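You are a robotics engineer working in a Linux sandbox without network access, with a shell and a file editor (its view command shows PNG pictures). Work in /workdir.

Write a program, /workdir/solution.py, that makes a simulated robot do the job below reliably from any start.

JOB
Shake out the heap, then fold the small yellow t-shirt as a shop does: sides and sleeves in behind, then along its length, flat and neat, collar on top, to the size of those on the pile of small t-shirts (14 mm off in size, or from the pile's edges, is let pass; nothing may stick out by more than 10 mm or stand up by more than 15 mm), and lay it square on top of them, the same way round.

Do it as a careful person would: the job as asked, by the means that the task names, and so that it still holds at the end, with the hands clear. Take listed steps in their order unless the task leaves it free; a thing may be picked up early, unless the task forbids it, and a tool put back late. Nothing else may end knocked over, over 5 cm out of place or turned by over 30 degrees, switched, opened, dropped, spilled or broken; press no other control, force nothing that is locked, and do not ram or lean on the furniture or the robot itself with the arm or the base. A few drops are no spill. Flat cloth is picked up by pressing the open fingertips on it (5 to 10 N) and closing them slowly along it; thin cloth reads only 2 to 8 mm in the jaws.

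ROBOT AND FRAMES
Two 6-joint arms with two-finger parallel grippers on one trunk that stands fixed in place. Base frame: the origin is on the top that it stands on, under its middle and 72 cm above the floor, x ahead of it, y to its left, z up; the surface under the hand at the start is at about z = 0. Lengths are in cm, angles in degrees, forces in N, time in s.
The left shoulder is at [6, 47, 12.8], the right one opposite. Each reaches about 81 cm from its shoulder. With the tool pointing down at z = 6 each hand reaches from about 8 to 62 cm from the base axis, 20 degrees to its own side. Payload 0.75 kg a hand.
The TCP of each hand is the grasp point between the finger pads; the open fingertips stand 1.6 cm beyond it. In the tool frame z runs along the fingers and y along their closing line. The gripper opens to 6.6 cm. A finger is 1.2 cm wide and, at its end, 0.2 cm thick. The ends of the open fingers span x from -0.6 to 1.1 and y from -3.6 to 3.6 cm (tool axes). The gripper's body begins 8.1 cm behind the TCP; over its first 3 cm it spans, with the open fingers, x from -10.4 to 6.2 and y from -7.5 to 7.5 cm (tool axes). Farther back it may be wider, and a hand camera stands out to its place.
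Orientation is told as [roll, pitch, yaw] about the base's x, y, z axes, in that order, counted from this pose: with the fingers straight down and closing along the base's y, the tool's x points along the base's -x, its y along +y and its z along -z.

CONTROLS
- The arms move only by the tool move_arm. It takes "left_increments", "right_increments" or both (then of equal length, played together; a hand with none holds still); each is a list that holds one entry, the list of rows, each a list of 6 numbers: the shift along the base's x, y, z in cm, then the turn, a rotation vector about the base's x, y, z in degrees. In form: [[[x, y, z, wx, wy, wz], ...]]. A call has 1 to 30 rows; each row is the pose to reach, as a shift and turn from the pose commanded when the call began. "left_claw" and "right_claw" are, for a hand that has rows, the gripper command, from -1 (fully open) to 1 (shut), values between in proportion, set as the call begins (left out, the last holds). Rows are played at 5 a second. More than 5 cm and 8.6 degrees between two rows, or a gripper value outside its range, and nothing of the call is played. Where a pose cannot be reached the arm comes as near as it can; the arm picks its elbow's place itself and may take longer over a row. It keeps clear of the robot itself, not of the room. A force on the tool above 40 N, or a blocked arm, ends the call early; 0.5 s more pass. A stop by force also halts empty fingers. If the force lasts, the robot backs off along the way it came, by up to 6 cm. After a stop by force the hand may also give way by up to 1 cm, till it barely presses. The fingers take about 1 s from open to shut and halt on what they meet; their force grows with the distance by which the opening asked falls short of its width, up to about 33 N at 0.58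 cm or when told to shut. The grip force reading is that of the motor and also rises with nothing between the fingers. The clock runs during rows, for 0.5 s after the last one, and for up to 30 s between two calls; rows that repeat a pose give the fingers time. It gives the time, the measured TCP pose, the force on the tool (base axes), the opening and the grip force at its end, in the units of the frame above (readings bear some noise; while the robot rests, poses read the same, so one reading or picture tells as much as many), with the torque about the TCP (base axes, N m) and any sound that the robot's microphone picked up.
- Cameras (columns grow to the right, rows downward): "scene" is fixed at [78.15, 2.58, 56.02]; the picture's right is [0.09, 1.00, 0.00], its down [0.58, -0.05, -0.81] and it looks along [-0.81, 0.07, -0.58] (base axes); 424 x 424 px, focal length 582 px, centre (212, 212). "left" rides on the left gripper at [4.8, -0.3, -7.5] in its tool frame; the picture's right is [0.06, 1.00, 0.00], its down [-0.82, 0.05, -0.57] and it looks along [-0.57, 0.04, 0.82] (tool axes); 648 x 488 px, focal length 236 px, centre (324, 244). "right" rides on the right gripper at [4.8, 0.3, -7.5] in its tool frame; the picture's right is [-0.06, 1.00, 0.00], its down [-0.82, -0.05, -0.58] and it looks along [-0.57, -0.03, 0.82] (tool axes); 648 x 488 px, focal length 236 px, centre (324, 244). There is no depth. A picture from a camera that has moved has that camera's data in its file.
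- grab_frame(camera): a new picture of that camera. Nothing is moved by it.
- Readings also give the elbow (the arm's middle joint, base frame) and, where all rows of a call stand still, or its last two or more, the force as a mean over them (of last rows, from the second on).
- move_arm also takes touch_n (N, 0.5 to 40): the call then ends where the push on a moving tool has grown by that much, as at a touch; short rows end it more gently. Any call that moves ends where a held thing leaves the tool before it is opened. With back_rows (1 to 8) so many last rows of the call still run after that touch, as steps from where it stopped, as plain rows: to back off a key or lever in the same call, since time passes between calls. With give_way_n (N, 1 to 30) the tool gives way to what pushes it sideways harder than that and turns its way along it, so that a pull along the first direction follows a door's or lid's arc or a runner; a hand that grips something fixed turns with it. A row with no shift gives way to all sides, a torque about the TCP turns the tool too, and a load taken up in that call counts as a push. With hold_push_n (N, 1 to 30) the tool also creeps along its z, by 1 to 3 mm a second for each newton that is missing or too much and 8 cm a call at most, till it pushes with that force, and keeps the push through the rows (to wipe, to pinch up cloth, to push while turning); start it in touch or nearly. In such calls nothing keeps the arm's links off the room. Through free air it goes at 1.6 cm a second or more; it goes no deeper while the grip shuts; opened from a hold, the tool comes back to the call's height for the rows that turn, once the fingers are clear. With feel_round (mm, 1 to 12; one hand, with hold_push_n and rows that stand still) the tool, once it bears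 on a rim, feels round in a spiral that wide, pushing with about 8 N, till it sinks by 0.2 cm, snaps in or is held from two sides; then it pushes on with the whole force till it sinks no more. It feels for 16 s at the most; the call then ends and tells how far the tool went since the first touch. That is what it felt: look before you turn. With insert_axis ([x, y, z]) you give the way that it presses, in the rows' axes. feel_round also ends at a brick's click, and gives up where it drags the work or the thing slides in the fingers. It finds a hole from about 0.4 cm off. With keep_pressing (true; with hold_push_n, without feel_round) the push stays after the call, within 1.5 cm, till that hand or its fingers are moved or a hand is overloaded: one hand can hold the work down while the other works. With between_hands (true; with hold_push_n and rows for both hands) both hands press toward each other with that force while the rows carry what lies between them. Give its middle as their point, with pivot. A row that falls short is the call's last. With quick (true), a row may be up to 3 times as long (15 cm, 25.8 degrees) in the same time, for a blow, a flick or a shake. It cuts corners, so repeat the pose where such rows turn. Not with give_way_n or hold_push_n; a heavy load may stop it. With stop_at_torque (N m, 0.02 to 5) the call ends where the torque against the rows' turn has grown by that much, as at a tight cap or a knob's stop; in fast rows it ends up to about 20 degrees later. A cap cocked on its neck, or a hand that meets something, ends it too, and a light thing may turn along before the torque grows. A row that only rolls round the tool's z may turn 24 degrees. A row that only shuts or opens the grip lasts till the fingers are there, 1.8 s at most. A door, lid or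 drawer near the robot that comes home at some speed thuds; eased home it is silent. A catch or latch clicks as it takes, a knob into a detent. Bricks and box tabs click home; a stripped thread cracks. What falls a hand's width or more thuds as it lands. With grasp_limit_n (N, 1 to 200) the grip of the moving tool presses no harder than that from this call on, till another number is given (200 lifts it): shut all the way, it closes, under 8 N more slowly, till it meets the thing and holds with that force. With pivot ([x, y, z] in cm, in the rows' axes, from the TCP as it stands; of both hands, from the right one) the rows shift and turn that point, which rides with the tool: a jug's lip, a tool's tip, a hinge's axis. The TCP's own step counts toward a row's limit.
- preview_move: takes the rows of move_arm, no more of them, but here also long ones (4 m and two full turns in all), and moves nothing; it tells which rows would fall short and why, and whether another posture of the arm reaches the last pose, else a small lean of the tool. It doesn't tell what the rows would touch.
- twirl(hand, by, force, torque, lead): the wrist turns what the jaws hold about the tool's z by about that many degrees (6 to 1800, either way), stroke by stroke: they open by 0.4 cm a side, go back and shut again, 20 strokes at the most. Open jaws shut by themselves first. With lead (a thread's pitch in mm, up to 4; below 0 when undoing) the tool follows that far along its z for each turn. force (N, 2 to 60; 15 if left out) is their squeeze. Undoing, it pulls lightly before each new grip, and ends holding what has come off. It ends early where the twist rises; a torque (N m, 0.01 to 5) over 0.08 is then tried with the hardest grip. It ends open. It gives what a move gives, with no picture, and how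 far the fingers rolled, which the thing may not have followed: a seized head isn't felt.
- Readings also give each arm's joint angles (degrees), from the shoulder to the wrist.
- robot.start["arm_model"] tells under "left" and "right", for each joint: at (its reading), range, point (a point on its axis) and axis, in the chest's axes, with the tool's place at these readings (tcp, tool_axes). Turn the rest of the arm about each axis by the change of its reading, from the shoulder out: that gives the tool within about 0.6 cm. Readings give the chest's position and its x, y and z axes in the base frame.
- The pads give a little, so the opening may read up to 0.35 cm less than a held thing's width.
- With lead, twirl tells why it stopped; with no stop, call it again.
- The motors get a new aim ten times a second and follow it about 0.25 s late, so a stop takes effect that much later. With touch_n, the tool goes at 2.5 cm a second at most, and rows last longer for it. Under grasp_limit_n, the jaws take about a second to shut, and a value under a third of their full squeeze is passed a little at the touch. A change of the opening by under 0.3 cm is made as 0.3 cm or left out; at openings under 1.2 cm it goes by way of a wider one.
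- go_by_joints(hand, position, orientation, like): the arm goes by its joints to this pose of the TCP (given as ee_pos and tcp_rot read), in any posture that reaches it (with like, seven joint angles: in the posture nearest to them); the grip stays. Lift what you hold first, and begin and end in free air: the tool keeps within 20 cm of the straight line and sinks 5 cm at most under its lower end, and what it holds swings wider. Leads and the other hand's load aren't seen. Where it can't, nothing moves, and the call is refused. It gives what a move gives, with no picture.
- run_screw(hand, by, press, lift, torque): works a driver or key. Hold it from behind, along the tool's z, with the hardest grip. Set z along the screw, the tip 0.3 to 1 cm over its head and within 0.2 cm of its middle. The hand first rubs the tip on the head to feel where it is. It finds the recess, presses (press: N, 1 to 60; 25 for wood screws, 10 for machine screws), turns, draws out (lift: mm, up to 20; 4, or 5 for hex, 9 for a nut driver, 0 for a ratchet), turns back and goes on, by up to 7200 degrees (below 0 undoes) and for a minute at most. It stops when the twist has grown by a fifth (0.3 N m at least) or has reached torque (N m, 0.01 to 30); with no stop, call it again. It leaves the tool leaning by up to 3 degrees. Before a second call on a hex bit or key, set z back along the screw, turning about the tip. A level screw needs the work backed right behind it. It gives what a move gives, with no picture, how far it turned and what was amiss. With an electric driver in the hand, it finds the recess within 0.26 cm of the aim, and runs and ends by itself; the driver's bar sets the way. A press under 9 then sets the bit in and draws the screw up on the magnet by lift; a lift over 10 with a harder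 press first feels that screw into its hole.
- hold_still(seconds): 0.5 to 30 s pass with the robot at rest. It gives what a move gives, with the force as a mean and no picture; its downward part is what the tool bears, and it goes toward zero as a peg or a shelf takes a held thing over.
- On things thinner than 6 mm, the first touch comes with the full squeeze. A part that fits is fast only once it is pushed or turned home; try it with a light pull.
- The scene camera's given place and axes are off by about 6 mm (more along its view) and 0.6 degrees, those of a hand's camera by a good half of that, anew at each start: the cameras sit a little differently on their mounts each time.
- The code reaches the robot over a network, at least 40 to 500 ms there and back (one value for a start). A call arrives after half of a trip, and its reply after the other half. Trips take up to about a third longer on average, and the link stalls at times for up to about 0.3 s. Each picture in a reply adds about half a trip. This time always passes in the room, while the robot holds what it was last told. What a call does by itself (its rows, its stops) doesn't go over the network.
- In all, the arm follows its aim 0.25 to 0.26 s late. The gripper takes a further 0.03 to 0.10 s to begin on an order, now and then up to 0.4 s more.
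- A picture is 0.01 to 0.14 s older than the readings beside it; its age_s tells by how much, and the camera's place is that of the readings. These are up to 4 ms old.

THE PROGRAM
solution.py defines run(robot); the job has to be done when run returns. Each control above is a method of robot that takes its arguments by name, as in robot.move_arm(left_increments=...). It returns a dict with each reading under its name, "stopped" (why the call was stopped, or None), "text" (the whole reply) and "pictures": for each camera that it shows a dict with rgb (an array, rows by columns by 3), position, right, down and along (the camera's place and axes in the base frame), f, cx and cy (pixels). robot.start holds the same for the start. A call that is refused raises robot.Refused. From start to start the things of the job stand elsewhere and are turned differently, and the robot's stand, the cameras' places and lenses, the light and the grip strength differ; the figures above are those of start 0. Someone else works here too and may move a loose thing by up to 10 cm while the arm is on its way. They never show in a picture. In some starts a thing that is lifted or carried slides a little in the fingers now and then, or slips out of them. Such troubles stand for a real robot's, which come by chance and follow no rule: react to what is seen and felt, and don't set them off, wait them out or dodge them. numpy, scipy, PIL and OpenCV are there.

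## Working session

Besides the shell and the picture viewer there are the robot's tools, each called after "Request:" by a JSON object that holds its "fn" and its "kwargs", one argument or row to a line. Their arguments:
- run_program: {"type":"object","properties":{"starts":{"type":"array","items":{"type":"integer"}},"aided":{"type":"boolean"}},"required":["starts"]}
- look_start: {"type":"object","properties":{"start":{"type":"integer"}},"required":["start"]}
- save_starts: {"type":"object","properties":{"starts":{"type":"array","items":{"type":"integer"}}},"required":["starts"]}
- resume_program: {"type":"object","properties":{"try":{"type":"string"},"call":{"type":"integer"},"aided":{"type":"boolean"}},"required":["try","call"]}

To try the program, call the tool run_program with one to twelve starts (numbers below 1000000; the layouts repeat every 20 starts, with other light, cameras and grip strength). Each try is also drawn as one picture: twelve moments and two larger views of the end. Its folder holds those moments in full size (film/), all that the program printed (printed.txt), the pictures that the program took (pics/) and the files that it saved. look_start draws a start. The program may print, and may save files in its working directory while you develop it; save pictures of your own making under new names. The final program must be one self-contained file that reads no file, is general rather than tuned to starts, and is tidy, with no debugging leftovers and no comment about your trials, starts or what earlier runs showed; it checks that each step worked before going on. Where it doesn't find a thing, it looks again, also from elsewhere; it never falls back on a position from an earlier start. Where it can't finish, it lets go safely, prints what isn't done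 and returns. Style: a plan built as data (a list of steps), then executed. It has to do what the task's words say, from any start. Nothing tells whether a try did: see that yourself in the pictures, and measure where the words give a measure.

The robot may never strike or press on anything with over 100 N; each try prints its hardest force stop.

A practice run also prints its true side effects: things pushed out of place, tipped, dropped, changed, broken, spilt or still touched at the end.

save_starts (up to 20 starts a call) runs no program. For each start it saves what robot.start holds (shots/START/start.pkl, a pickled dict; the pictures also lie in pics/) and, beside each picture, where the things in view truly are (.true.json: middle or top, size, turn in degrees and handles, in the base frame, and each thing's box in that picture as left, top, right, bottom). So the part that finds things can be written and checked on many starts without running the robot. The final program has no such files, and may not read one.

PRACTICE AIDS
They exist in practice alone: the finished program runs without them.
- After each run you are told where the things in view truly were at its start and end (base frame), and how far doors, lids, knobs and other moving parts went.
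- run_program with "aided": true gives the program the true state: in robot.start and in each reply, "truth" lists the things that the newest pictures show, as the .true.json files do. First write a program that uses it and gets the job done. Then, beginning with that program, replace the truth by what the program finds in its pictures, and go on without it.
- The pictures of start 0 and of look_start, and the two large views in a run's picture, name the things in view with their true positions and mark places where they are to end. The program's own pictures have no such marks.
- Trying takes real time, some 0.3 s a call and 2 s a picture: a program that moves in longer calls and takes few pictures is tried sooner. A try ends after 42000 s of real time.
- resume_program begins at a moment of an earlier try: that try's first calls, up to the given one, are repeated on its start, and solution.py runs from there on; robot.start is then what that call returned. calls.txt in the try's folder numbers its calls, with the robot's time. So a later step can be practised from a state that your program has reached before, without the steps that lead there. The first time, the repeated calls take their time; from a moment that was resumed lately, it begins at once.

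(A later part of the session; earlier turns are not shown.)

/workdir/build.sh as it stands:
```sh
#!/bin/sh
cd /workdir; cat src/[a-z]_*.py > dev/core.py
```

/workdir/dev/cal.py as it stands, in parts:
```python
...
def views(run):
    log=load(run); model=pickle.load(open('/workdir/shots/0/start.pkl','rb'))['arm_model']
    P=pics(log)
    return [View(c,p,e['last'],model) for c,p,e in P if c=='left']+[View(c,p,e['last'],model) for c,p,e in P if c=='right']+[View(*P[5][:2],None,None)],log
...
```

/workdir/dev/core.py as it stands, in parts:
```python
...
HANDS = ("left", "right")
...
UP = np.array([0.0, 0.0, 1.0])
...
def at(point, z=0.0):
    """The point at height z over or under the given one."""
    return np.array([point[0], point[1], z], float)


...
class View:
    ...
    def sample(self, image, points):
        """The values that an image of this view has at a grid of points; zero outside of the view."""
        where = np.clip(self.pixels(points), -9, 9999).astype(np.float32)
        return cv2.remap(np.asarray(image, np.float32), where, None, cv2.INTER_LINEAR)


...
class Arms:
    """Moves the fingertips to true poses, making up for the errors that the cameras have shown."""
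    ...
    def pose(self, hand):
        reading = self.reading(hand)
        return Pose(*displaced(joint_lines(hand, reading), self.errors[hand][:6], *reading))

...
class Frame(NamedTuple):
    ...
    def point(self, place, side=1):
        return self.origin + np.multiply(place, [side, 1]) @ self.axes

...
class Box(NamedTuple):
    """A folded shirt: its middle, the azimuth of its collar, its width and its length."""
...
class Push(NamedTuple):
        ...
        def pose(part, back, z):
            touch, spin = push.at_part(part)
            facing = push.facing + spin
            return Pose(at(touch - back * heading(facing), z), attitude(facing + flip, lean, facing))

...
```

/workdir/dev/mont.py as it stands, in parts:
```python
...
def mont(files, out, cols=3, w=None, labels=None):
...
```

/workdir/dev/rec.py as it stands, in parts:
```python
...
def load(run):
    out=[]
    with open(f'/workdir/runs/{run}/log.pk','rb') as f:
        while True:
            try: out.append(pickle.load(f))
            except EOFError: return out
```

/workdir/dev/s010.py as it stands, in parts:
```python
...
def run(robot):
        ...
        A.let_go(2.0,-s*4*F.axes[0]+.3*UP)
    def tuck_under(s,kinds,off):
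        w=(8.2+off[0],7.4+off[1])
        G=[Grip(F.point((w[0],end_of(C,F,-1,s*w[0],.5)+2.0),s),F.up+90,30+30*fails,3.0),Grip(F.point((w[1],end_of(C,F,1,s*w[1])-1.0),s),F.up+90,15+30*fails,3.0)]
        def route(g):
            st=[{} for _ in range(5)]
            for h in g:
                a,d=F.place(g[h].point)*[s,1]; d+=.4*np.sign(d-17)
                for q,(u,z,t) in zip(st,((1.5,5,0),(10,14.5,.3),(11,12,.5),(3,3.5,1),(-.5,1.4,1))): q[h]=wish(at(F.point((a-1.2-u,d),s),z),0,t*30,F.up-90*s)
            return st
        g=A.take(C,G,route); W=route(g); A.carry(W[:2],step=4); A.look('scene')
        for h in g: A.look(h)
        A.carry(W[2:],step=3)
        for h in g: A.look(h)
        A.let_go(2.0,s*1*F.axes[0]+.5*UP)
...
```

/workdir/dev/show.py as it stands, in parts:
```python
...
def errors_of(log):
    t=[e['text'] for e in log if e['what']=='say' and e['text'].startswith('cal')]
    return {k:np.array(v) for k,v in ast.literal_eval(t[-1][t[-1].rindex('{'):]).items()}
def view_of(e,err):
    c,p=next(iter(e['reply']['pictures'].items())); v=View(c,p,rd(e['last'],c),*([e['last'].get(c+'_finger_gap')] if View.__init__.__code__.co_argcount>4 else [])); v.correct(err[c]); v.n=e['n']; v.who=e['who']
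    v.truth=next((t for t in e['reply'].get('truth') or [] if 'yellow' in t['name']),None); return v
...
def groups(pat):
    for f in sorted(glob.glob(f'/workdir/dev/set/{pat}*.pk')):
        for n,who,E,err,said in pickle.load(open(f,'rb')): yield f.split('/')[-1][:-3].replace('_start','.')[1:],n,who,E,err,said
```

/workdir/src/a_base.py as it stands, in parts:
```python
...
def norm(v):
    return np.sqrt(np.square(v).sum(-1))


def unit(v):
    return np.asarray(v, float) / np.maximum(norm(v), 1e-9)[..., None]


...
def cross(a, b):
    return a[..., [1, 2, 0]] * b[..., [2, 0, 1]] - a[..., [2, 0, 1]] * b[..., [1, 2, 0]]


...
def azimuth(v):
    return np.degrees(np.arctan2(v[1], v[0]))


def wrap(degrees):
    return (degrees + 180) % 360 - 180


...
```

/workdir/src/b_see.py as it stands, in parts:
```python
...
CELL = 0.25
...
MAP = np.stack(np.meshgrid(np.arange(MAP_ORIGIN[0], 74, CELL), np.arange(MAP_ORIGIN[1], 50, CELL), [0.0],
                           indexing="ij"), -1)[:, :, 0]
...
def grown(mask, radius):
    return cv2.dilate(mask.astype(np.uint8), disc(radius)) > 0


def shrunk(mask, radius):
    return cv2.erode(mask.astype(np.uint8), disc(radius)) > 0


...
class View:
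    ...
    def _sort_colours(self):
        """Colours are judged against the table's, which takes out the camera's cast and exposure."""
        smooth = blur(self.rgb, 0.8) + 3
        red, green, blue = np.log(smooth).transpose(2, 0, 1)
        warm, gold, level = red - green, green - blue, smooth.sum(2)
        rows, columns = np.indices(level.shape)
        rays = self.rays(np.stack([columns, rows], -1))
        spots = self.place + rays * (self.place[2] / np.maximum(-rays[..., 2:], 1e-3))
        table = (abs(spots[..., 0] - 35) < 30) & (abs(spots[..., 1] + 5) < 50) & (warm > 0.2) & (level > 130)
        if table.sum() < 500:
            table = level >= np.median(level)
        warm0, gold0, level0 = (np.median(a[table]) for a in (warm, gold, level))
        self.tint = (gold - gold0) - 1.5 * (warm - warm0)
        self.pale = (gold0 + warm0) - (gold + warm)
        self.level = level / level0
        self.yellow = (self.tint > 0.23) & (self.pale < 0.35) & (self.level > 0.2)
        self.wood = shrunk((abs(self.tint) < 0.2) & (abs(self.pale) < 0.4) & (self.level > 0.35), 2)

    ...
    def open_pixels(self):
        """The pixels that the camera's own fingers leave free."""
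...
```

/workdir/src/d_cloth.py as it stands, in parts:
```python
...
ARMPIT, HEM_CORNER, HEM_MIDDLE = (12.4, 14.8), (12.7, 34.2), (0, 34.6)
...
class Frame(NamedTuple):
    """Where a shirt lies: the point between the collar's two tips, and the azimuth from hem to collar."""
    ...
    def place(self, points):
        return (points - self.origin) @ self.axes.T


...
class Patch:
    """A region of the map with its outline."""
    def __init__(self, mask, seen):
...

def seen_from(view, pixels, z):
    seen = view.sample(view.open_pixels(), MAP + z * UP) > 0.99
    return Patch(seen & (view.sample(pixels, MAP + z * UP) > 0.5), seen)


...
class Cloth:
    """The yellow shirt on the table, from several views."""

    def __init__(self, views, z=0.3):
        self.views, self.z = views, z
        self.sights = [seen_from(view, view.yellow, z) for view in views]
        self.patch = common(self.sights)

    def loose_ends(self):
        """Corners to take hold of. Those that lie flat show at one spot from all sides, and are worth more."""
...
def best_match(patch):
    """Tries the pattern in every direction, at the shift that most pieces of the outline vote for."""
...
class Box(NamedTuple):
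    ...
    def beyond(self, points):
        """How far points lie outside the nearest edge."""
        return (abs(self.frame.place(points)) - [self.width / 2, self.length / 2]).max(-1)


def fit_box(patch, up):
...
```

```bash
cd /workdir && export OMP_NUM_THREADS=1 && grep '^#' runs/011_start29/trace.txt | awk '{r=$NF; sub("real=","",r); d=r-p; p=r; t=$(NF-1); if (t!="t=None") printf "%s %s %s +%ds; ", $1,$2,t,d}' | sed 's/tuck_under/tu/g' | fold -w 220; echo; python3 - <<'E'
import re,glob
for f in sorted(glob.glob('/workdir/runs/01[01]*/trace.txt')):
    L=open(f).read().split('\n#'); s=''
    for i,b in enumerate(L):
        if 'hold_push' in b.split('\n')[0]:
            g=re.findall(r'gap ([\d.]+) ([\d.]+)',b); g2=re.findall(r'gap ([\d.]+)',L[i+1]) if i+1<len(L) else []
            s+=' '+b.split()[1][:2]+':'+','.join(f'{a[0][1:]}>{c[1:]}' for a,c in zip(g,g2))
    print(f[15:-10],g[0][1],s[:190])
E
```

```text
#1 calibrate t=1.9 +12s; #4 calibrate t=4.8 +12s; #7 calibrate t=7.3 +9s; #10 calibrate t=9.7 +11s; #13 fling/take/go t=19.2 +66s; #16 fling/take t=21.6 +62s; #17 fling/take t=24.4 +255s; #18 fling/carry/go t=26.6 +211s;
 #19 fling/carry/go t=27.9 +107s; #20 fling/carry/go t=28.9 +78s; #21 fling/carry/go t=30.0 +82s; #22 fling t=31.5 +106s; #24 fling/carry/go t=35.0 +196s; #25 fling/let_go t=37.6 +84s; #26 survey/park t=40.2 +19s; #29 fl
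ing/take/go t=43.3 +17s; #32 fling/take t=45.7 +26s; #33 fling/take t=51.9 +402s; #34 fling/carry/go t=54.3 +124s; #36 fling/carry/go t=58.2 +241s; #37 fling/let_go t=60.5 +92s; #38 survey/park t=62.5 +16s; #41 tu/take/g
o t=65.9 +21s; #44 tu/take t=68.2 +37s; #45 tu/take t=74.4 +463s; #46 tu/carry/go t=77.0 +208s; #49 tu/carry/go t=79.8 +145s; #51 tu/let_go t=82.5 +136s; #52 survey/park t=84.5 +16s; #55 tu/take/go t=88.0 +22s; #58 tu/ta
ke t=90.3 +36s; #59 tu/take t=96.5 +453s; #60 tu/carry/go t=99.3 +145s; #63 tu/carry/go t=102.1 +86s; #65 tu/let_go t=104.5 +77s; #66 survey/park t=106.7 +12s; #69 look_round t=109.5 +13s; #71 park t=111.8 +13s; #72 do_p
ush/go t=114.2 +15s; #74 do_push/go t=118.6 +34s; #76 do_push/go t=120.7 +13s; #77 do_push/park t=122.3 +12s; #78 survey/park t=123.5 +8s; #81 look_round t=126.9 +14s; #83 look_round t=129.6 +17s; #85 look_round t=131.8 
+14s; #87 survey/park t=134.4 +13s; #90 take/go t=138.5 +23s; #93 take t=140.8 +31s; #94 take t=142.8 +91s; #95 carry/go t=146.8 +177s; #98 carry/go t=150.3 +195s; #100 let_go t=152.7 +98s; #101 survey/park t=155.5 +21s;
 #104 measure/look_round t=159.1 +21s; #106 measure/look_round t=160.9 +12s; #108 measure/look_round t=163.6 +17s; #110 measure/park t=165.9 +15s; #111 do_push/go t=168.1 +34s; #113 do_push/go t=172.7 +315s; #115 do_push
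/go t=174.8 +65s; #116 do_push/park t=176.6 +11s; #117 survey/park t=177.8 +7s; #120 measure/look_round t=181.5 +22s; #122 measure/look_round t=185.1 +23s; #124 measure/look_round t=189.0 +24s; #126 measure/look_round t=
191.8 +19s; #128 measure/park t=194.1 +17s; #129 park t=195.3 +8s; 
10_start0 6.4  fl:.29>.29,.43>.29 fl:.32>.29,.4>.4 fo:.29>.29,.29>.25 fo:.25>.22,.32>.32 ta:.22>.02,.0>.99 ta:.25>.06,.0>.99 ta:.25>.22
10_start1 32.8  fl:.38>.35,.26>.26 fl:.43>.41,.32>.29 fo:.23>.23,.26>.26 fo:.26>.26,.2>.17 ta:.23>.23,.35>.35
10_start10 28.9  fl:.24>.22,.33>.29 fl:.35>.33,.46>.29 fo:.22>.22,.31>.29 fo:.35>.33,.2>.2 ta:.33>.33,.18>.18 ta:.15>.13
10_start12 25.1  fl:.26>.26,.35>.35 fl:.29>.26,.26>.22 fo:.19>.0,.32>.32 fo:.32>.29,.35>.32 ta:.29>.01,.0>.01 ta:.19>.98,.0>.01 ta:.0>.01
10_start15 33.1  fl:.31>.31,.37>.37 fl:.65>.0,.27>.27 fl:.24>.24,.31>.31 fl:.24>.24,.44>.44 fo:.37>.34,.31>.31 fo:.24>.2,.24>.2 ta:.31>.31,.24>.24 ta:.68>.65
10_start17 8.2  fl:.29>.29,.25>.23 fl:.22>.22,.23>.22 fo:.38>.34,.47>.43 fo:.38>.36,.41>.29 ta:.0>.01,.63>.02 ta:.0>.01,.41>.01 ta:.61>.41
10_start2 26.9  fl:.32>.3,.37>.35 fl:.3>.3,.23>.21 fo:.23>.21 fo:.23>.23 fo:.23>.23 fo:.28>.28 ta:.25>.25,.32>.3
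10_start3 22.4  fl:.29>.28,.39>.36 fl:.28>.28,.26>.25 fo:.21>.2,.21>.2 fo:.25>.25,.21>.2 ta:.29>.29,.24>.24 ta:.0>.0
10_start4 33.1  fl:.3>.28,.25>.25 fl:.5>.2,.25>.25 fo:.28>.28,.3>.3 fo:.35>.35,.33>.3 ta:.23>.02,.0>.0 ta:.17>.98,.0>.0 ta:.45>.42
10_start5 14.9  fl:.32>.29,.26>.26 fl:.41>.35,.52>.23 fo:.41>.38,.29>.29 fo:.23>.23,.32>.32 ta:.0>.99,.81>.99 ta:.0>.99,.43>.04 ta:.0>.99,.49>.99 ta:.0>.99
10_start6 4.7  fl:.16>.16,.36>.34 fl:.44>.18,.44>.4 fo:.26>.24 fo:.0>.0 fo:.28>.28 fo:.18>.18 fo:.06>.96 fo:.22>.22 ta:.26>.26,.18>.18 ta:.6>.32
10_start9 15.4  fl:.42>.39,.42>.36 fl:.48>.42,.42>.24 fl:.24>.24,.54>.3 fo:.24>.21,.24>.24 fo:.27>.24 fo:.24>.21 ta:.45>.42,.27>.24 ta:.0>.0
11_start11 5.4  fl:.35>.3,.28>.25 fl:.42>.38,.45>.23 tu:.0>.0,.2>.0 tu:.33>.3,.25>.25 tu:.33>.3,.25>.25 ta:.38>.2,.5>.2
11_start13 32.7  fl:.45>.29,.35>.33 fl:.22>.21,.29>.26 fl:.31>.33,.31>.31 fl:.29>.27,.31>.29 fl:.23>.22,.25>.23
11_start18 7.2  fl:.29>.29,.25>.25 fl:.22>.22,.29>.22 tu:.29>.29,.22>.22 tu:.36>.36,.29>.29 ta:.43>.4,.32>.32
11_start20 21.0  fl:.51>.48,.46>.4 fl:.42>.22,.5>.3 fl:.66>.24,.7>.34 fl:.21>.22,.3>.29 fl:.29>.29,.34>.32
11_start21 20.9  fl:.3>.29,.44>.38 fl:.54>.29,.3>.29 tu:.38>.36,.26>.25 tu:.34>.32,.28>.28 ta:.37>.35,.4>.2
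11_start22 11.8  fl:.65>.27,.19>.19 fl:.65>.27,.51>.24 tu:.38>.38,.41>.38 tu:.35>.35,.43>.35 ta:.65>.62,.32>.3
11_start24 3.0  fl:.28>.28,.35>.35 fl:.55>.0,.28>.28 fl:.37>.35,.21>.21 fl:.6>.0,.55>.32 fl:.23>.23,.28>.28 fl:.44>.25,.39>.39
11_start25 33.2  fl:.51>.45,.26>.26 fl:.22>.01,.0>.01 fl:.22>.01,.0>.01 fl:.22>.01,.0>.01
11_start29 32.7  fl:.3>.27,.27>.27 fl:.3>.3,.22>.22 tu:.35>.35,.24>.22 tu:.38>.35,.38>.38 ta:.32>.3,.22>.19
11_start30 25.8  fl:.53>.33,.26>.26 fl:.4>.36,.26>.23 tu:.4>.36,.4>.36 tu:.43>.4,.33>.3 ta:.33>.3,.2>.2
11_start37 32.8  fl:.35>.31,.35>.31 fl:.43>.0,.0>.0 fl:.23>.23,.31>.31 fl:.47>.43,.23>.23 tu:.39>.35,.43>.39 tu:.39>.35,.39>.35 ta:.31>.31,.31>.31
11_start8 23.5  fl:.4>.38,.41>.4 fl:.52>.29,.63>.56 tu:.38>.34,.47>.4 tu:.31>.31,.43>.41 ta:.34>.34,.22>.2
```

```bash
cd /workdir && export OMP_NUM_THREADS=1 && cat > dev/t11.py <<'E'
from show import *
rows=[];D=[]
for run in sorted(glob.glob('/workdir/runs/01[01]*')):
    run=run.split('/')[-1]; log=load(run); err=errors_of(log); M=[e for e in log if e['what']=='move_arm']; k=0
    A=Arms.__new__(Arms); A.errors=err
    for p,e,q in zip(M,M[1:],M[2:]):
        if 'hold_push_n' not in e['args']: continue
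        A.state=p['reply']; T=[t for t in p['reply']['truth'] if 'yellow' in t['name']]; k+=1
        H=[h for h in HANDS if h+'_increments' in e['args']]
        if run[:3]=='011': D.append((round(e['reply']['t']-p['reply']['t'],1),e['who'][:4],[round(A.pose(h).tip[2],1) for h in H],[p['reply'][h+'_ft_force'][2] for h in H],[e['reply'][h+'_ft_force'][2] for h in H]))
        if 'fling' in e['who'] and T:
            c=np.array(T[0]['own_corners'])
            for h in H:
                P=A.pose(h); i=norm(c-P.tip).argmin()
                if i<2 and 22<norm(c[0]-c[1]):
                    u=unit(at(c[1-i]-c[i])); v=np.cross(u,UP); v*=np.sign(v@(np.array(T[0]['centre'])-c[i])); w=unit(u+v); d=at(P.tip-c[i])
                    rows.append((e['reply'][h+'_finger_gap'],q['reply'][h+'_finger_gap'],round(d@w,1),round(d@unit(u-v),1),round(np.degrees(np.arcsin(P.rot[:,1]@w*np.sign(P.rot[:,1]@(u-v))))),round(57*P.rot[2,0]),round(57*P.rot[2,1]),h[0]))
for r in sorted(rows): print(*r,end=' | ')
print()
for d in sorted(D)[::2]: print(d[0],d[1],*[np.array(x).tolist() for x in d[2:]])
E
python3 dev/t11.py | fold -w 230
```

```text
0.0 3.0 1.3 -0.6 -5 0 0 r | 0.21 0.22 1.9 -0.3 0 0 0 l | 0.22 0.21 1.8 0.2 -3 0 0 l | 0.22 0.22 1.3 -0.2 -9 0 0 l | 0.22 0.22 1.8 -0.5 3 0 -1 l | 0.22 0.22 2.0 -0.0 5 0 0 r | 0.23 0.21 1.4 0.4 -2 1 0 r | 0.23 0.22 1.5 -0.1 -2 0 0 
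r | 0.23 0.22 1.5 0.2 8 0 0 l | 0.23 0.23 1.4 0.2 0 0 0 r | 0.24 0.24 2.3 -0.5 -1 0 0 l | 0.25 0.23 1.7 0.6 8 0 0 r | 0.25 0.25 1.9 -0.9 -3 0 0 r | 0.26 0.22 1.2 -0.8 -13 0 0 r | 0.26 0.23 1.2 0.4 0 0 0 r | 0.26 0.25 1.3 0.3 0 0 0
 r | 0.27 0.27 1.4 -0.7 -8 0 0 r | 0.28 0.28 1.2 0.6 -5 0 0 l | 0.28 0.28 1.9 -0.9 -8 0 0 r | 0.29 0.22 1.7 -0.7 -3 0 0 r | 0.29 0.26 1.5 -0.3 -8 0 0 r | 0.29 0.26 2.0 -0.2 -1 1 0 l | 0.29 0.27 2.1 0.2 5 0 0 l | 0.29 0.29 2.2 -0.4
 7 0 0 l | 0.3 0.29 1.7 -0.1 -13 0 0 r | 0.3 0.29 2.1 -0.6 -5 0 0 r | 0.3 0.3 1.5 0.2 -7 0 0 l | 0.3 0.3 2.1 -0.5 0 0 0 l | 0.31 0.29 1.5 0.4 6 0 0 r | 0.31 0.31 2.2 0.5 -1 0 0 r | 0.31 0.33 1.6 0.8 25 0 0 l | 0.32 0.29 1.9 -0.0 1
 0 0 r | 0.32 0.29 2.1 -0.4 -4 0 0 l | 0.34 0.32 2.2 -0.3 2 0 0 r | 0.35 0.33 1.8 -0.1 -2 0 0 l | 0.39 0.39 2.3 -0.3 5 0 0 r | 0.4 0.36 1.7 -0.1 -3 0 0 l | 0.4 0.4 2.2 -0.7 -9 0 0 r | 0.41 0.35 1.5 -0.5 -7 0 0 l | 0.42 0.22 2.0 -0
.5 -3 0 0 l | 0.42 0.24 2.0 -0.6 -1 0 0 r | 0.42 0.38 1.7 -0.0 -1 0 0 l | 0.43 0.41 1.6 -0.2 -6 0 0 l | 0.43 3.0 1.4 0.3 -3 0 0 l | 0.44 0.18 1.1 -0.2 -4 0 0 l | 0.44 0.25 2.0 -0.3 4 0 0 l | 0.44 0.4 2.0 0.8 4 0 0 r | 0.44 0.44 1.
7 0.1 3 0 0 r | 0.45 0.23 1.8 -0.1 1 0 0 r | 0.46 0.29 1.1 -0.2 33 10 0 r | 0.47 0.43 1.7 0.1 3 0 0 l | 0.48 0.42 2.4 -0.3 -7 0 0 l | 0.5 0.2 2.5 -0.3 4 0 0 l | 0.5 0.3 2.2 -0.5 3 0 0 r | 0.51 0.24 1.6 0.2 8 1 0 r | 0.52 0.23 1.8 
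0.0 -2 0 0 r | 0.52 0.29 1.9 -0.7 -6 0 0 l | 0.54 0.29 1.8 -0.2 0 0 0 l | 0.55 0.0 2.2 -0.4 -3 0 0 l | 0.55 0.32 2.4 -0.3 2 0 0 r | 0.6 0.0 2.6 -0.1 13 0 0 l | 0.63 0.56 1.9 -0.3 0 0 0 r | 0.65 0.0 2.4 0.0 -3 0 0 l | 0.65 0.27 1.6
 0.1 0 1 0 l | 0.66 0.24 2.2 0.2 17 0 0 l | 0.7 0.34 2.6 -0.4 1 0 0 r | 
1.4 flin [2.7, 3.8] [-3.5, -2.3] [0.3, 0.5]
1.4 flin [3.3, 3.7] [-5.9, -3.2] [-0.5, 0.9]
1.7 flin [0.1, 0.2] [4.7, 9.0] [10.2, 11.2]
1.9 flin [0.2, 0.2] [4.1, 4.4] [11.0, 11.5]
2.0 flin [0.1, 0.4] [9.1, 4.6] [12.8, 12.2]
2.0 take [0.8, 0.6] [10.2, 5.4] [12.6, 10.9]
2.2 flin [0.0, 0.1] [6.5, 8.6] [13.2, 11.9]
2.2 flin [0.3, 0.2] [10.3, 7.1] [12.4, 11.6]
2.2 tuck [0.2, 0.1] [3.7, 4.0] [12.2, 11.9]
2.3 tuck [0.4, 0.4] [6.6, 7.7] [12.4, 11.9]
2.4 flin [0.3, 0.2] [5.7, 5.0] [12.6, 6.0]
2.8 flin [0.4, 0.2] [7.8, 5.5] [8.9, 10.6]
5.9 flin [0.3, 0.2] [10.3, 4.9] [10.4, 10.3]
6.0 flin [0.2, 0.3] [11.9, 10.0] [11.9, 11.4]
6.0 flin [0.3, 0.2] [11.7, 11.5] [10.0, 9.5]
6.0 flin [0.4, 0.0] [8.7, 4.4] [12.0, 11.4]
6.0 flin [0.4, 0.2] [11.0, 5.4] [10.4, 12.0]
6.0 flin [0.5, 0.3] [10.8, 5.6] [10.8, 10.9]
6.0 take [1.1, 0.5] [5.4, 6.7] [9.5, 11.0]
6.0 tuck [0.3, 0.3] [8.8, 7.7] [11.0, 11.5]
6.0 tuck [0.6, 0.4] [5.4, 11.0] [10.4, 11.0]
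6.0 tuck [0.7, 0.3] [4.1, 6.7] [13.4, 12.7]
6.1 flin [0.2, 0.4] [6.2, 4.1] [11.0, 10.0]
6.1 take [0.8, 0.6] [9.4, 7.9] [10.8, 10.7]
6.1 tuck [0.6, 0.2] [3.8, 6.0] [11.6, 12.4]
6.2 flin [0.2, 0.4] [9.1, 7.3] [11.2, 12.6]
6.2 flin [0.3, 0.2] [10.0, 12.0] [11.7, 10.8]
6.2 flin [0.3, 0.4] [6.8, 9.2] [10.2, 10.5]
6.2 take [0.8, 0.4] [9.1, 6.3] [11.2, 11.6]
6.2 tuck [0.6, 0.2] [4.4, 6.5] [10.8, 11.2]
6.3 take [0.9, 0.6] [9.2, 6.0] [13.1, 10.4]
6.3 tuck [0.8, 0.2] [4.1, 5.6] [11.9, 10.3]
```

```bash
cd /workdir && export OMP_NUM_THREADS=1 && cat >> dev/show.py <<'E'
def pile_of(e):
    t=e['things']['folded white t-shirt']; return Box(at(t['centre']),wrap(t['yaw']+90),16.3,17.8)
def crop(v,F,z,half=14,s=10,image=None):
    a,d=np.meshgrid(half-np.arange(2*half*s)/s,-half+np.arange(2*half*s)/s); G=F.point(np.stack([a,d],-1))+z*UP
    return np.ascontiguousarray(np.clip(v.sample(v.rgb[...,::-1] if image is None else image,G),0,255).astype(np.uint8))
E
cat > dev/t12.py <<'E'
from show import *
ims=[];labs=[]
for run,n,who,E,err,said in groups('011'):
    if who=='look_round/look' and len(E)>=2:
        for k,e in enumerate(E[:3]):
            v=view_of(e,err); p=pile_of(e); im=crop(v,p.frame,4); cv2.rectangle(im,(58,51),(222,229),(255,0,0),1); ims.append(im); labs.append(f'{run}#{n}')
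            if k==0: ims.append(crop(v,p.frame,4,image=np.stack([128+v.tint*150,v.pale*200,v.level*100],-1))); labs.append('')
        while len(ims)%4: ims.append(0*im); labs.append('')
mont(ims,'/workdir/view/a.jpg',8,240,labs)
E
python3 dev/t12.py
```

```text
(no output)
```

View /workdir/view/a.jpg

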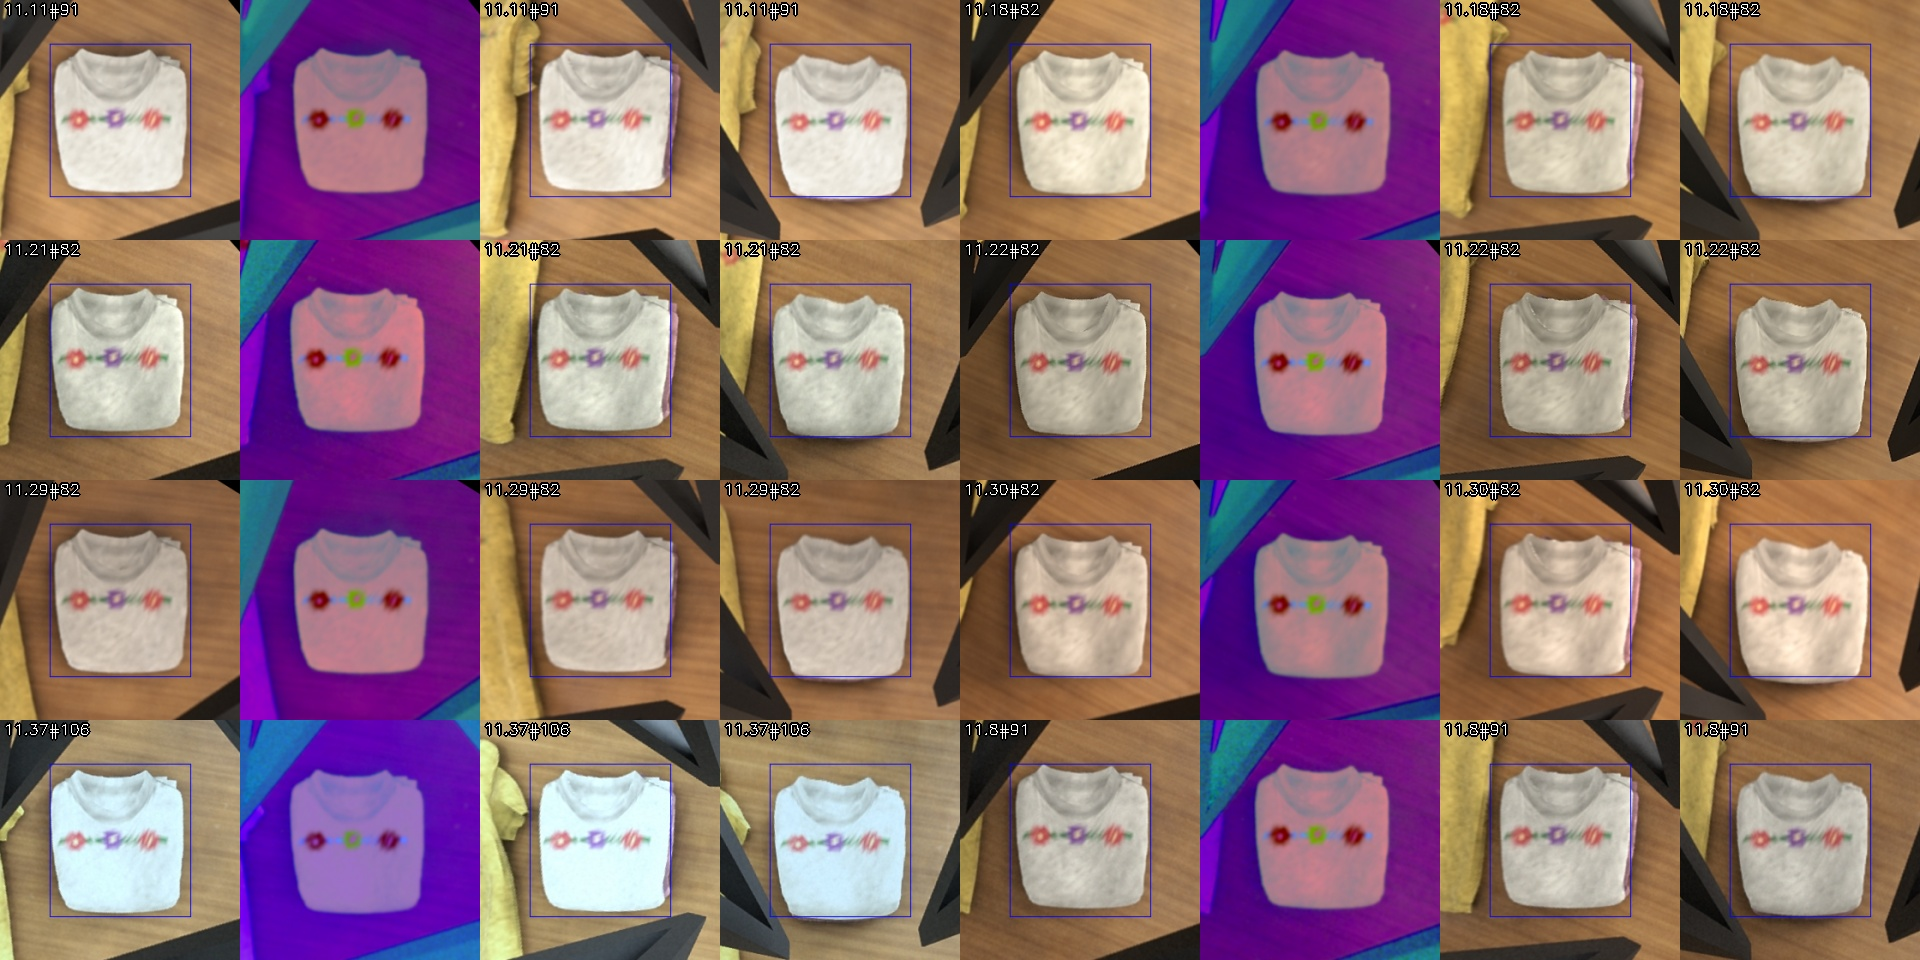

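```bash
cd /workdir && export OMP_NUM_THREADS=1 && python3 - <<'E'
p='/workdir/src/b_see.py'; s=open(p).read()
s=s.replace("""        self.wood = shrunk(""","""        self.white = (self.pale > 0.4) & (self.level > 0.7)
        self.petal = (self.tint < -0.25) & (self.level > 0.3)
        self.wood = shrunk(""")
open(p,'w').write(s)
E
cat > src/e_find.py <<'E'


# ---------------------------------------------------------------- the flowers and the pile

FLOWERS_DOWN, FLOWERS_APART = 7.8, 4.35
PILE_WIDTH, PILE_LENGTH, PILE_HEIGHT = 16.3, 17.8, 4.0


def flowers(view, ground, grid):
    """The middles of the flowers that a view shows on cloth of one colour, as points of a grid."""
    count, labels, stats, _ = cv2.connectedComponentsWithStats(np.uint8(view.sample(view.petal, grid) > 0.5))
    ground = view.sample(ground, grid)
    blobs = [labels == k for k in range(1, count) if 0.6 < stats[k, cv2.CC_STAT_AREA] * CELL ** 2 < 9]
    return [grid[blob].mean(0) for blob in blobs if ground[grown(blob, 7) & ~grown(blob, 3)].mean() > 0.6]


def flowers_face_up(cloth, frame):
    return any(sum(norm(frame.place(spot) - (0, FLOWERS_DOWN)) < 7
                   for spot in flowers(view, view.yellow, MAP + cloth.z * UP)) >= 2 for view in cloth.views)


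def front_faces_out(view, left, right):
    """Whether a shirt that hangs by its hem from these points has its front away from the robot; None if hidden."""
    along, middle = unit(left - right), (left + right) / 2 - (HEM_MIDDLE[1] - 1 - FLOWERS_DOWN) * UP
    outward_side = unit(at(view.place - middle)) @ cross(along, UP)
    across, down = np.meshgrid(np.arange(-11, 11, CELL), np.arange(-9, 9, CELL))
    grid = middle + across[..., None] * along - down[..., None] * UP
    if abs(outward_side) < 0.3:
        return None
    if len(flowers(view, view.yellow, grid)) >= 2:
        return bool(outward_side > 0)
    plain = view.sample(view.yellow, grid)[(abs(across) < 6) & (abs(down) < 3)].mean() > 0.93
    return bool(outward_side < 0) if plain else None


def pile_in(view):
    """The pile, known by the row of flowers on its white top shirt; the collar is on the darker side of the row."""
    top = (PILE_HEIGHT - 0.4) * UP
    spots = flowers(view, view.white, MAP + top)
    for first, middle, last in itertools.permutations(spots, 3):
        if abs(norm(last - first) - 2 * FLOWERS_APART) < 1.3 and norm((first + last) / 2 - middle) < 0.8:
            across, down = np.meshgrid(np.arange(-3.5, 3.6, 0.5), np.arange(-6.5, -2.4, 0.5))
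            frame = min((Frame(at(middle), azimuth(last - first) + side) for side in (90, -90)),
                        key=lambda f: view.sample(view.light, f.point(np.stack([across, down], -1)) + top).mean())
            pile = Box(frame.origin, wrap(frame.up), PILE_WIDTH, PILE_LENGTH)
            patch = seen_from(view, view.white, top[2], pile.beyond(MAP) < 2)
            return pile._replace(centre=fit_box(patch, pile.up).centre) if patch.in_sight.mean() > 0.9 else pile
    return None
E
python3 - <<'E'
p='/workdir/src/d_cloth.py'; s=open(p).read()
s=s.replace("""def seen_from(view, pixels, z):
    seen = view.sample(view.open_pixels(), MAP + z * UP) > 0.99
    return Patch(seen & (view""","""def seen_from(view, pixels, z, region=True):
    seen = view.sample(view.open_pixels(), MAP + z * UP) > 0.99
    return Patch(region & seen & (view""")
s=s.replace("""    def __init__(self, views, z=0.3):
        self.views, self.z = views, z
        self.sights = [seen_from(view, view.yellow, z) for view in views]""","""    def __init__(self, views, z=0.3, region=True):
        self.views, self.z = views, z
        self.sights = [seen_from(view, view.yellow, z, region) for view in views]""")
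open(p,'w').write(s)
E
./build.sh; cat > dev/t13.py <<'E'
from show import *
import time
last=None
for run,n,who,E,err,said in groups(sys.argv[1]):
    if run!=last: print('\n'+run,end=' '); last=run
    if who=='look_round/look' and len(E)>=2 and run[:2]=='11' or 'calibrate' in who:
        for k,e in enumerate(E):
            v=view_of(e,err)
            if v.camera=='left': continue
            b=pile_in(v)
            if b is None: print('-',end=' '); continue
            p=pile_of(e); print('(%.1f %.1f %.0f)'%(*p.frame.place(b.centre),wrap(b.up-p.up)),end=' ')
        if 'cal' in who:
            C=Cloth([view_of(e,err) for e in E]); c=np.array(E[-1]['things']['small yellow t-shirt']['own_corners'])
            P=sorted(((norm(a.point-b.point)*min(a.worth/.5,1)*min(b.worth/.5,1),[int(norm(c-x.point).argmin()) if norm(c-x.point).min()<2.5 else -1 for x in(a,b)]) for a,b in itertools.combinations(C.loose_ends(),2)),reverse=True)
            print([(round(float(a),1),b) for a,b in P[:2]],end=' ')
    if who=='fling/look' and E[0]['last']['left_ee_pos'][2]>35:
        v=view_of(E[0],err); A=Arms.__new__(Arms); A.errors=err; A.state=E[0]['last']; c=np.array(E[0]['things']['small yellow t-shirt']['own_corners']); l=A.pose('left').tip
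        r=front_faces_out(v,l,A.pose('right').tip); print('hang','?' if r is None else 'ok' if r==(norm(c[0]-l)<norm(c[1]-l)) else 'WRONG',end=' ')
    if 'survey' in who and said.startswith('did hem'):
        C=Cloth([view_of(e,err) for e in E]); M=best_match(C.patch); F=M.frame; c=np.array(E[0]['things']['small yellow t-shirt']['own_corners']); up=F.place(c[1])[0]<F.place(c[0])[0]
        print('flat%d'%up,'ok' if flowers_face_up(C,F)==up else 'WRONG','%.2f/%.2f'%(M.score,M.filled),end=' ')
E
python3 dev/t13.py 010 > /tmp/a.txt 2>&1 & python3 dev/t13.py 011 > /tmp/b.txt 2>&1; wait; cat /tmp/a.txt /tmp/b.txt
```

```text
10.0 (1.0 -1.1 -179) (0.9 -1.0 1) - - [(23.1, [2, 3]), (21.3, [2, -1])] hang ok flat0 ok 0.70/0.93 
10.1 (0.7 -0.3 1) - - - [(22.9, [2, 3]), (19.7, [2, -1])] hang ? flat0 ok 0.73/0.95 
10.10 (0.7 0.5 -0) (0.0 1.0 -0) - - [(22.8, [2, 3]), (21.0, [2, -1])] hang ok flat0 ok 0.71/0.95 
10.12 (0.3 1.0 -1) (1.0 0.4 -2) - - [(22.7, [2, 3]), (18.8, [-1, 0])] hang ok flat0 ok 0.68/0.94 
10.15 (-0.3 0.8 -1) - - - [(23.0, [2, 3]), (20.5, [2, -1])] hang ok flat0 ok 0.65/0.92 
10.17 - (-0.0 0.3 0) - - [(22.7, [2, 3]), (20.6, [2, -1])] hang ok flat0 ok 0.71/0.93 
10.2 (0.6 0.3 -1) - - - [(23.0, [2, 3]), (21.0, [2, -1])] hang ok flat0 ok 0.68/0.93 
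10.3 (0.7 -0.4 -1) (0.7 -0.4 -1) - - [(23.0, [2, 3]), (20.7, [2, -1])] hang ? flat0 ok 0.80/0.98 
10.4 (0.7 -1.1 -179) - - - [(22.8, [2, 3]), (20.5, [2, -1])] hang ok flat0 ok 0.73/0.94 
10.5 (0.4 -0.5 -179) (-0.4 -0.1 1) - - [(22.9, [2, 3]), (21.0, [-1, -1])] hang ? flat0 ok 0.64/0.94 
10.6 (0.2 -0.0 1) (1.0 -0.6 1) - - [(23.1, [2, 3]), (21.2, [2, -1])] hang ok flat0 ok 0.62/0.91 
10.9 (0.6 -0.4 0) (-0.2 -0.2 -0) - - [(22.7, [2, 3]), (20.9, [-1, -1])] hang ok flat0 ok 0.58/0.89 hang ok 
11.11 (0.6 -0.2 1) (-0.1 0.4 0) - - [(22.9, [2, 3]), (20.9, [2, -1])] hang ok flat1 ok 0.68/0.94 (-0.1 0.3 0) (0.7 -0.2 1) (-0.1 0.9 1) 
11.13 (0.7 0.2 -1) - - - [(23.0, [2, 3]), (21.2, [2, -1])] hang ? flat0 ok 0.69/0.93 hang ? flat0 ok 0.71/0.95 hang ? flat0 ok 0.71/0.94 hang ? flat0 ok 0.68/0.96 
11.18 (0.1 -0.1 0) (-0.5 0.4 -0) - - [(23.0, [2, 3]), (20.9, [2, -1])] hang ? flat1 ok 0.70/0.95 (0.2 0.0 -0) (-1.0 0.4 0) (-0.3 1.0 1) 
11.20 (1.0 -1.0 -179) (1.0 -1.0 1) - - [(23.0, [2, 3]), (20.4, [-1, 2])] hang ? flat0 ok 0.73/0.96 hang ? flat0 ok 0.71/0.95 hang ? flat0 ok 0.70/0.96 hang ? flat0 ok 0.70/0.96 
11.21 (1.0 -0.3 1) - - - [(23.0, [3, 2]), (20.0, [2, -1])] hang WRONG flat1 ok 0.69/0.94 (0.9 -0.3 1) (-0.4 0.2 0) (0.3 0.7 1) 
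11.22 (0.6 0.2 -0) - - - [(23.0, [2, 3]), (21.0, [-1, -1])] hang ok flat1 ok 0.68/0.94 (0.6 0.2 0) (-0.5 0.6 -0) (0.6 0.1 1) 
11.24 (0.7 -0.9 -179) - - - [(23.7, [3, 2]), (21.2, [2, -1])] hang ? flat0 ok 0.71/0.94 
11.25 (0.4 -0.4 -179) (-0.6 0.1 0) - - [(23.0, [2, 3]), (21.0, [-1, -1])] 
11.29 (0.5 -0.3 0) (-0.3 -0.0 -0) - - [(22.8, [2, 3]), (21.0, [2, -1])] hang ? flat1 ok 0.69/0.93 (-0.2 0.4 -0) (-0.6 0.3 0) (-0.3 0.9 1) 
11.30 (0.5 0.6 -0) (-0.1 1.2 -1) - - [(22.9, [2, 3]), (21.1, [-1, -1])] hang WRONG flat1 ok 0.66/0.93 (-0.1 0.9 -0) (0.6 0.4 -1) (-0.1 1.4 -0) 
11.37 - (-0.2 0.3 0) - - [(20.8, [-1, -1]), (19.7, [0, -1])] hang ok flat1 ok 0.63/0.88 (1.2 0.0 -2) - (0.7 -0.0 1) 
11.8 (0.6 -0.6 1) - - - [(22.9, [2, 3]), (21.0, [2, -1])] hang ? flat1 ok 0.69/0.93 (-0.3 -0.2 -0) (0.7 -0.6 0) (-0.2 0.5 2) 
```

```bash
cd /workdir && export OMP_NUM_THREADS=1 && cat > dev/t14.py <<'E'
from show import *
ims=[];labs=[]
for run,n,who,E,err,said in groups('011'):
    if who=='look_round/look' and len(E)>=2:
        V=[view_of(e,err) for e in E]; p=pile_of(E[0]); A=[];b=[]
        for v in V:
            S=flowers(v,v.white,MAP+3.6*UP)
            if len(S)!=3: print(len(S),end=' '); continue
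            m=np.mean(S,0); r=unit(m-v.place); P=np.eye(3)-np.outer(r,r); A.append(P); b.append(P@v.place); print(np.round(p.frame.place(m),1),end=' ')
        x=np.linalg.lstsq(np.vstack(A),np.concatenate(b),rcond=None)[0]; print(run,'tri',np.round(p.frame.place(x),1),round(x[2],1))
    if who=='fling/look' and E[0]['last']['left_ee_pos'][2]>35 and n<60 and run not in labs:
        v=view_of(E[0],err); A=Arms.__new__(Arms); A.errors=err; A.state=E[0]['last']; l,r=A.pose('left').tip,A.pose('right').tip
        a,d=np.meshgrid(np.arange(-11,11,.1),np.arange(-11,11,.1)); G=(l+r)/2-25.8*UP+a[...,None]*unit(l-r)-d[...,None]*UP
        t=v.sample(v.tint,G); y=v.sample(v.yellow,G)>.5
        ims+=[np.uint8(v.sample(v.rgb[...,::-1],G)),np.uint8(np.clip(np.stack([128+t*150,128+t*150,y*255],-1),0,255))]; labs+=[run,'%.2f %.2f'%(np.median(t[y]),t[60:160,50:170].min())]
    if run=='11.37' and 'cal' in who:
        C=Cloth([view_of(e,err) for e in E]); print([(np.round(e.point[:2],1).tolist(),round(e.worth,2)) for e in C.loose_ends()],E[-1]['things']['small yellow t-shirt']['own_corners'])
        for v in C.views[1::2]: ims+=[v.rgb[:,80:568,::-1],np.uint8(np.stack([v.white,v.yellow,v.wood],-1)*255)[:,80:568]]; labs+=['','']
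mont(ims,'/workdir/view/a.jpg',8,220,labs)
E
python3 dev/t14.py
```

```text
[ 0.5 -0.1] [ 0.8 -0.1] [ 0.6 -0.2] 11.11 tri [ 0.6 -0.1] 3.8
[0.2 0.1] [0.3 0. ] [ 0.3 -0.1] 11.18 tri [0.2 0.1] 3.8
[ 0.9 -0.2] [ 0.9 -0.2] [ 0.9 -0.3] 11.21 tri [ 0.9 -0.2] 3.7
[0.6 0.3] [0.8 0.3] [0.6 0.1] 11.22 tri [0.6 0.3] 3.8
[ 0.4 -0.1] [ 0.5 -0.1] [ 0.3 -0.2] 11.29 tri [ 0.4 -0.1] 3.7
[0.5 0.5] [0.6 0.4] [0.5 0.3] 11.30 tri [0.5 0.5] 3.8
[([31.0, 17.8], np.float64(0.71)), ([44.9, 11.6], np.float64(0.63)), ([27.2, 15.8], np.float64(0.59)), ([33.7, -2.8], np.float64(0.55)), ([38.8, 14.8], np.float64(0.28)), ([29.1, -2.3], np.float64(0.23)), ([43.0, 5.6], np.float64(0.2)), ([27.6, 6.5], np.float64(0.14))] [[27.9, 14.2, 0.2], [29.0, 9.1, 2.2], [26.7, -1.2, 0.3], [44.8, 10.5, 0.1]]
4 0 [ 0.7 -0. ] 11.37 tri [0.8 8.5] 16.3
[ 0.3 -0.6] [ 0.7 -0.5] [ 0.4 -0.5] 11.8 tri [ 0.4 -0.5] 3.8
```

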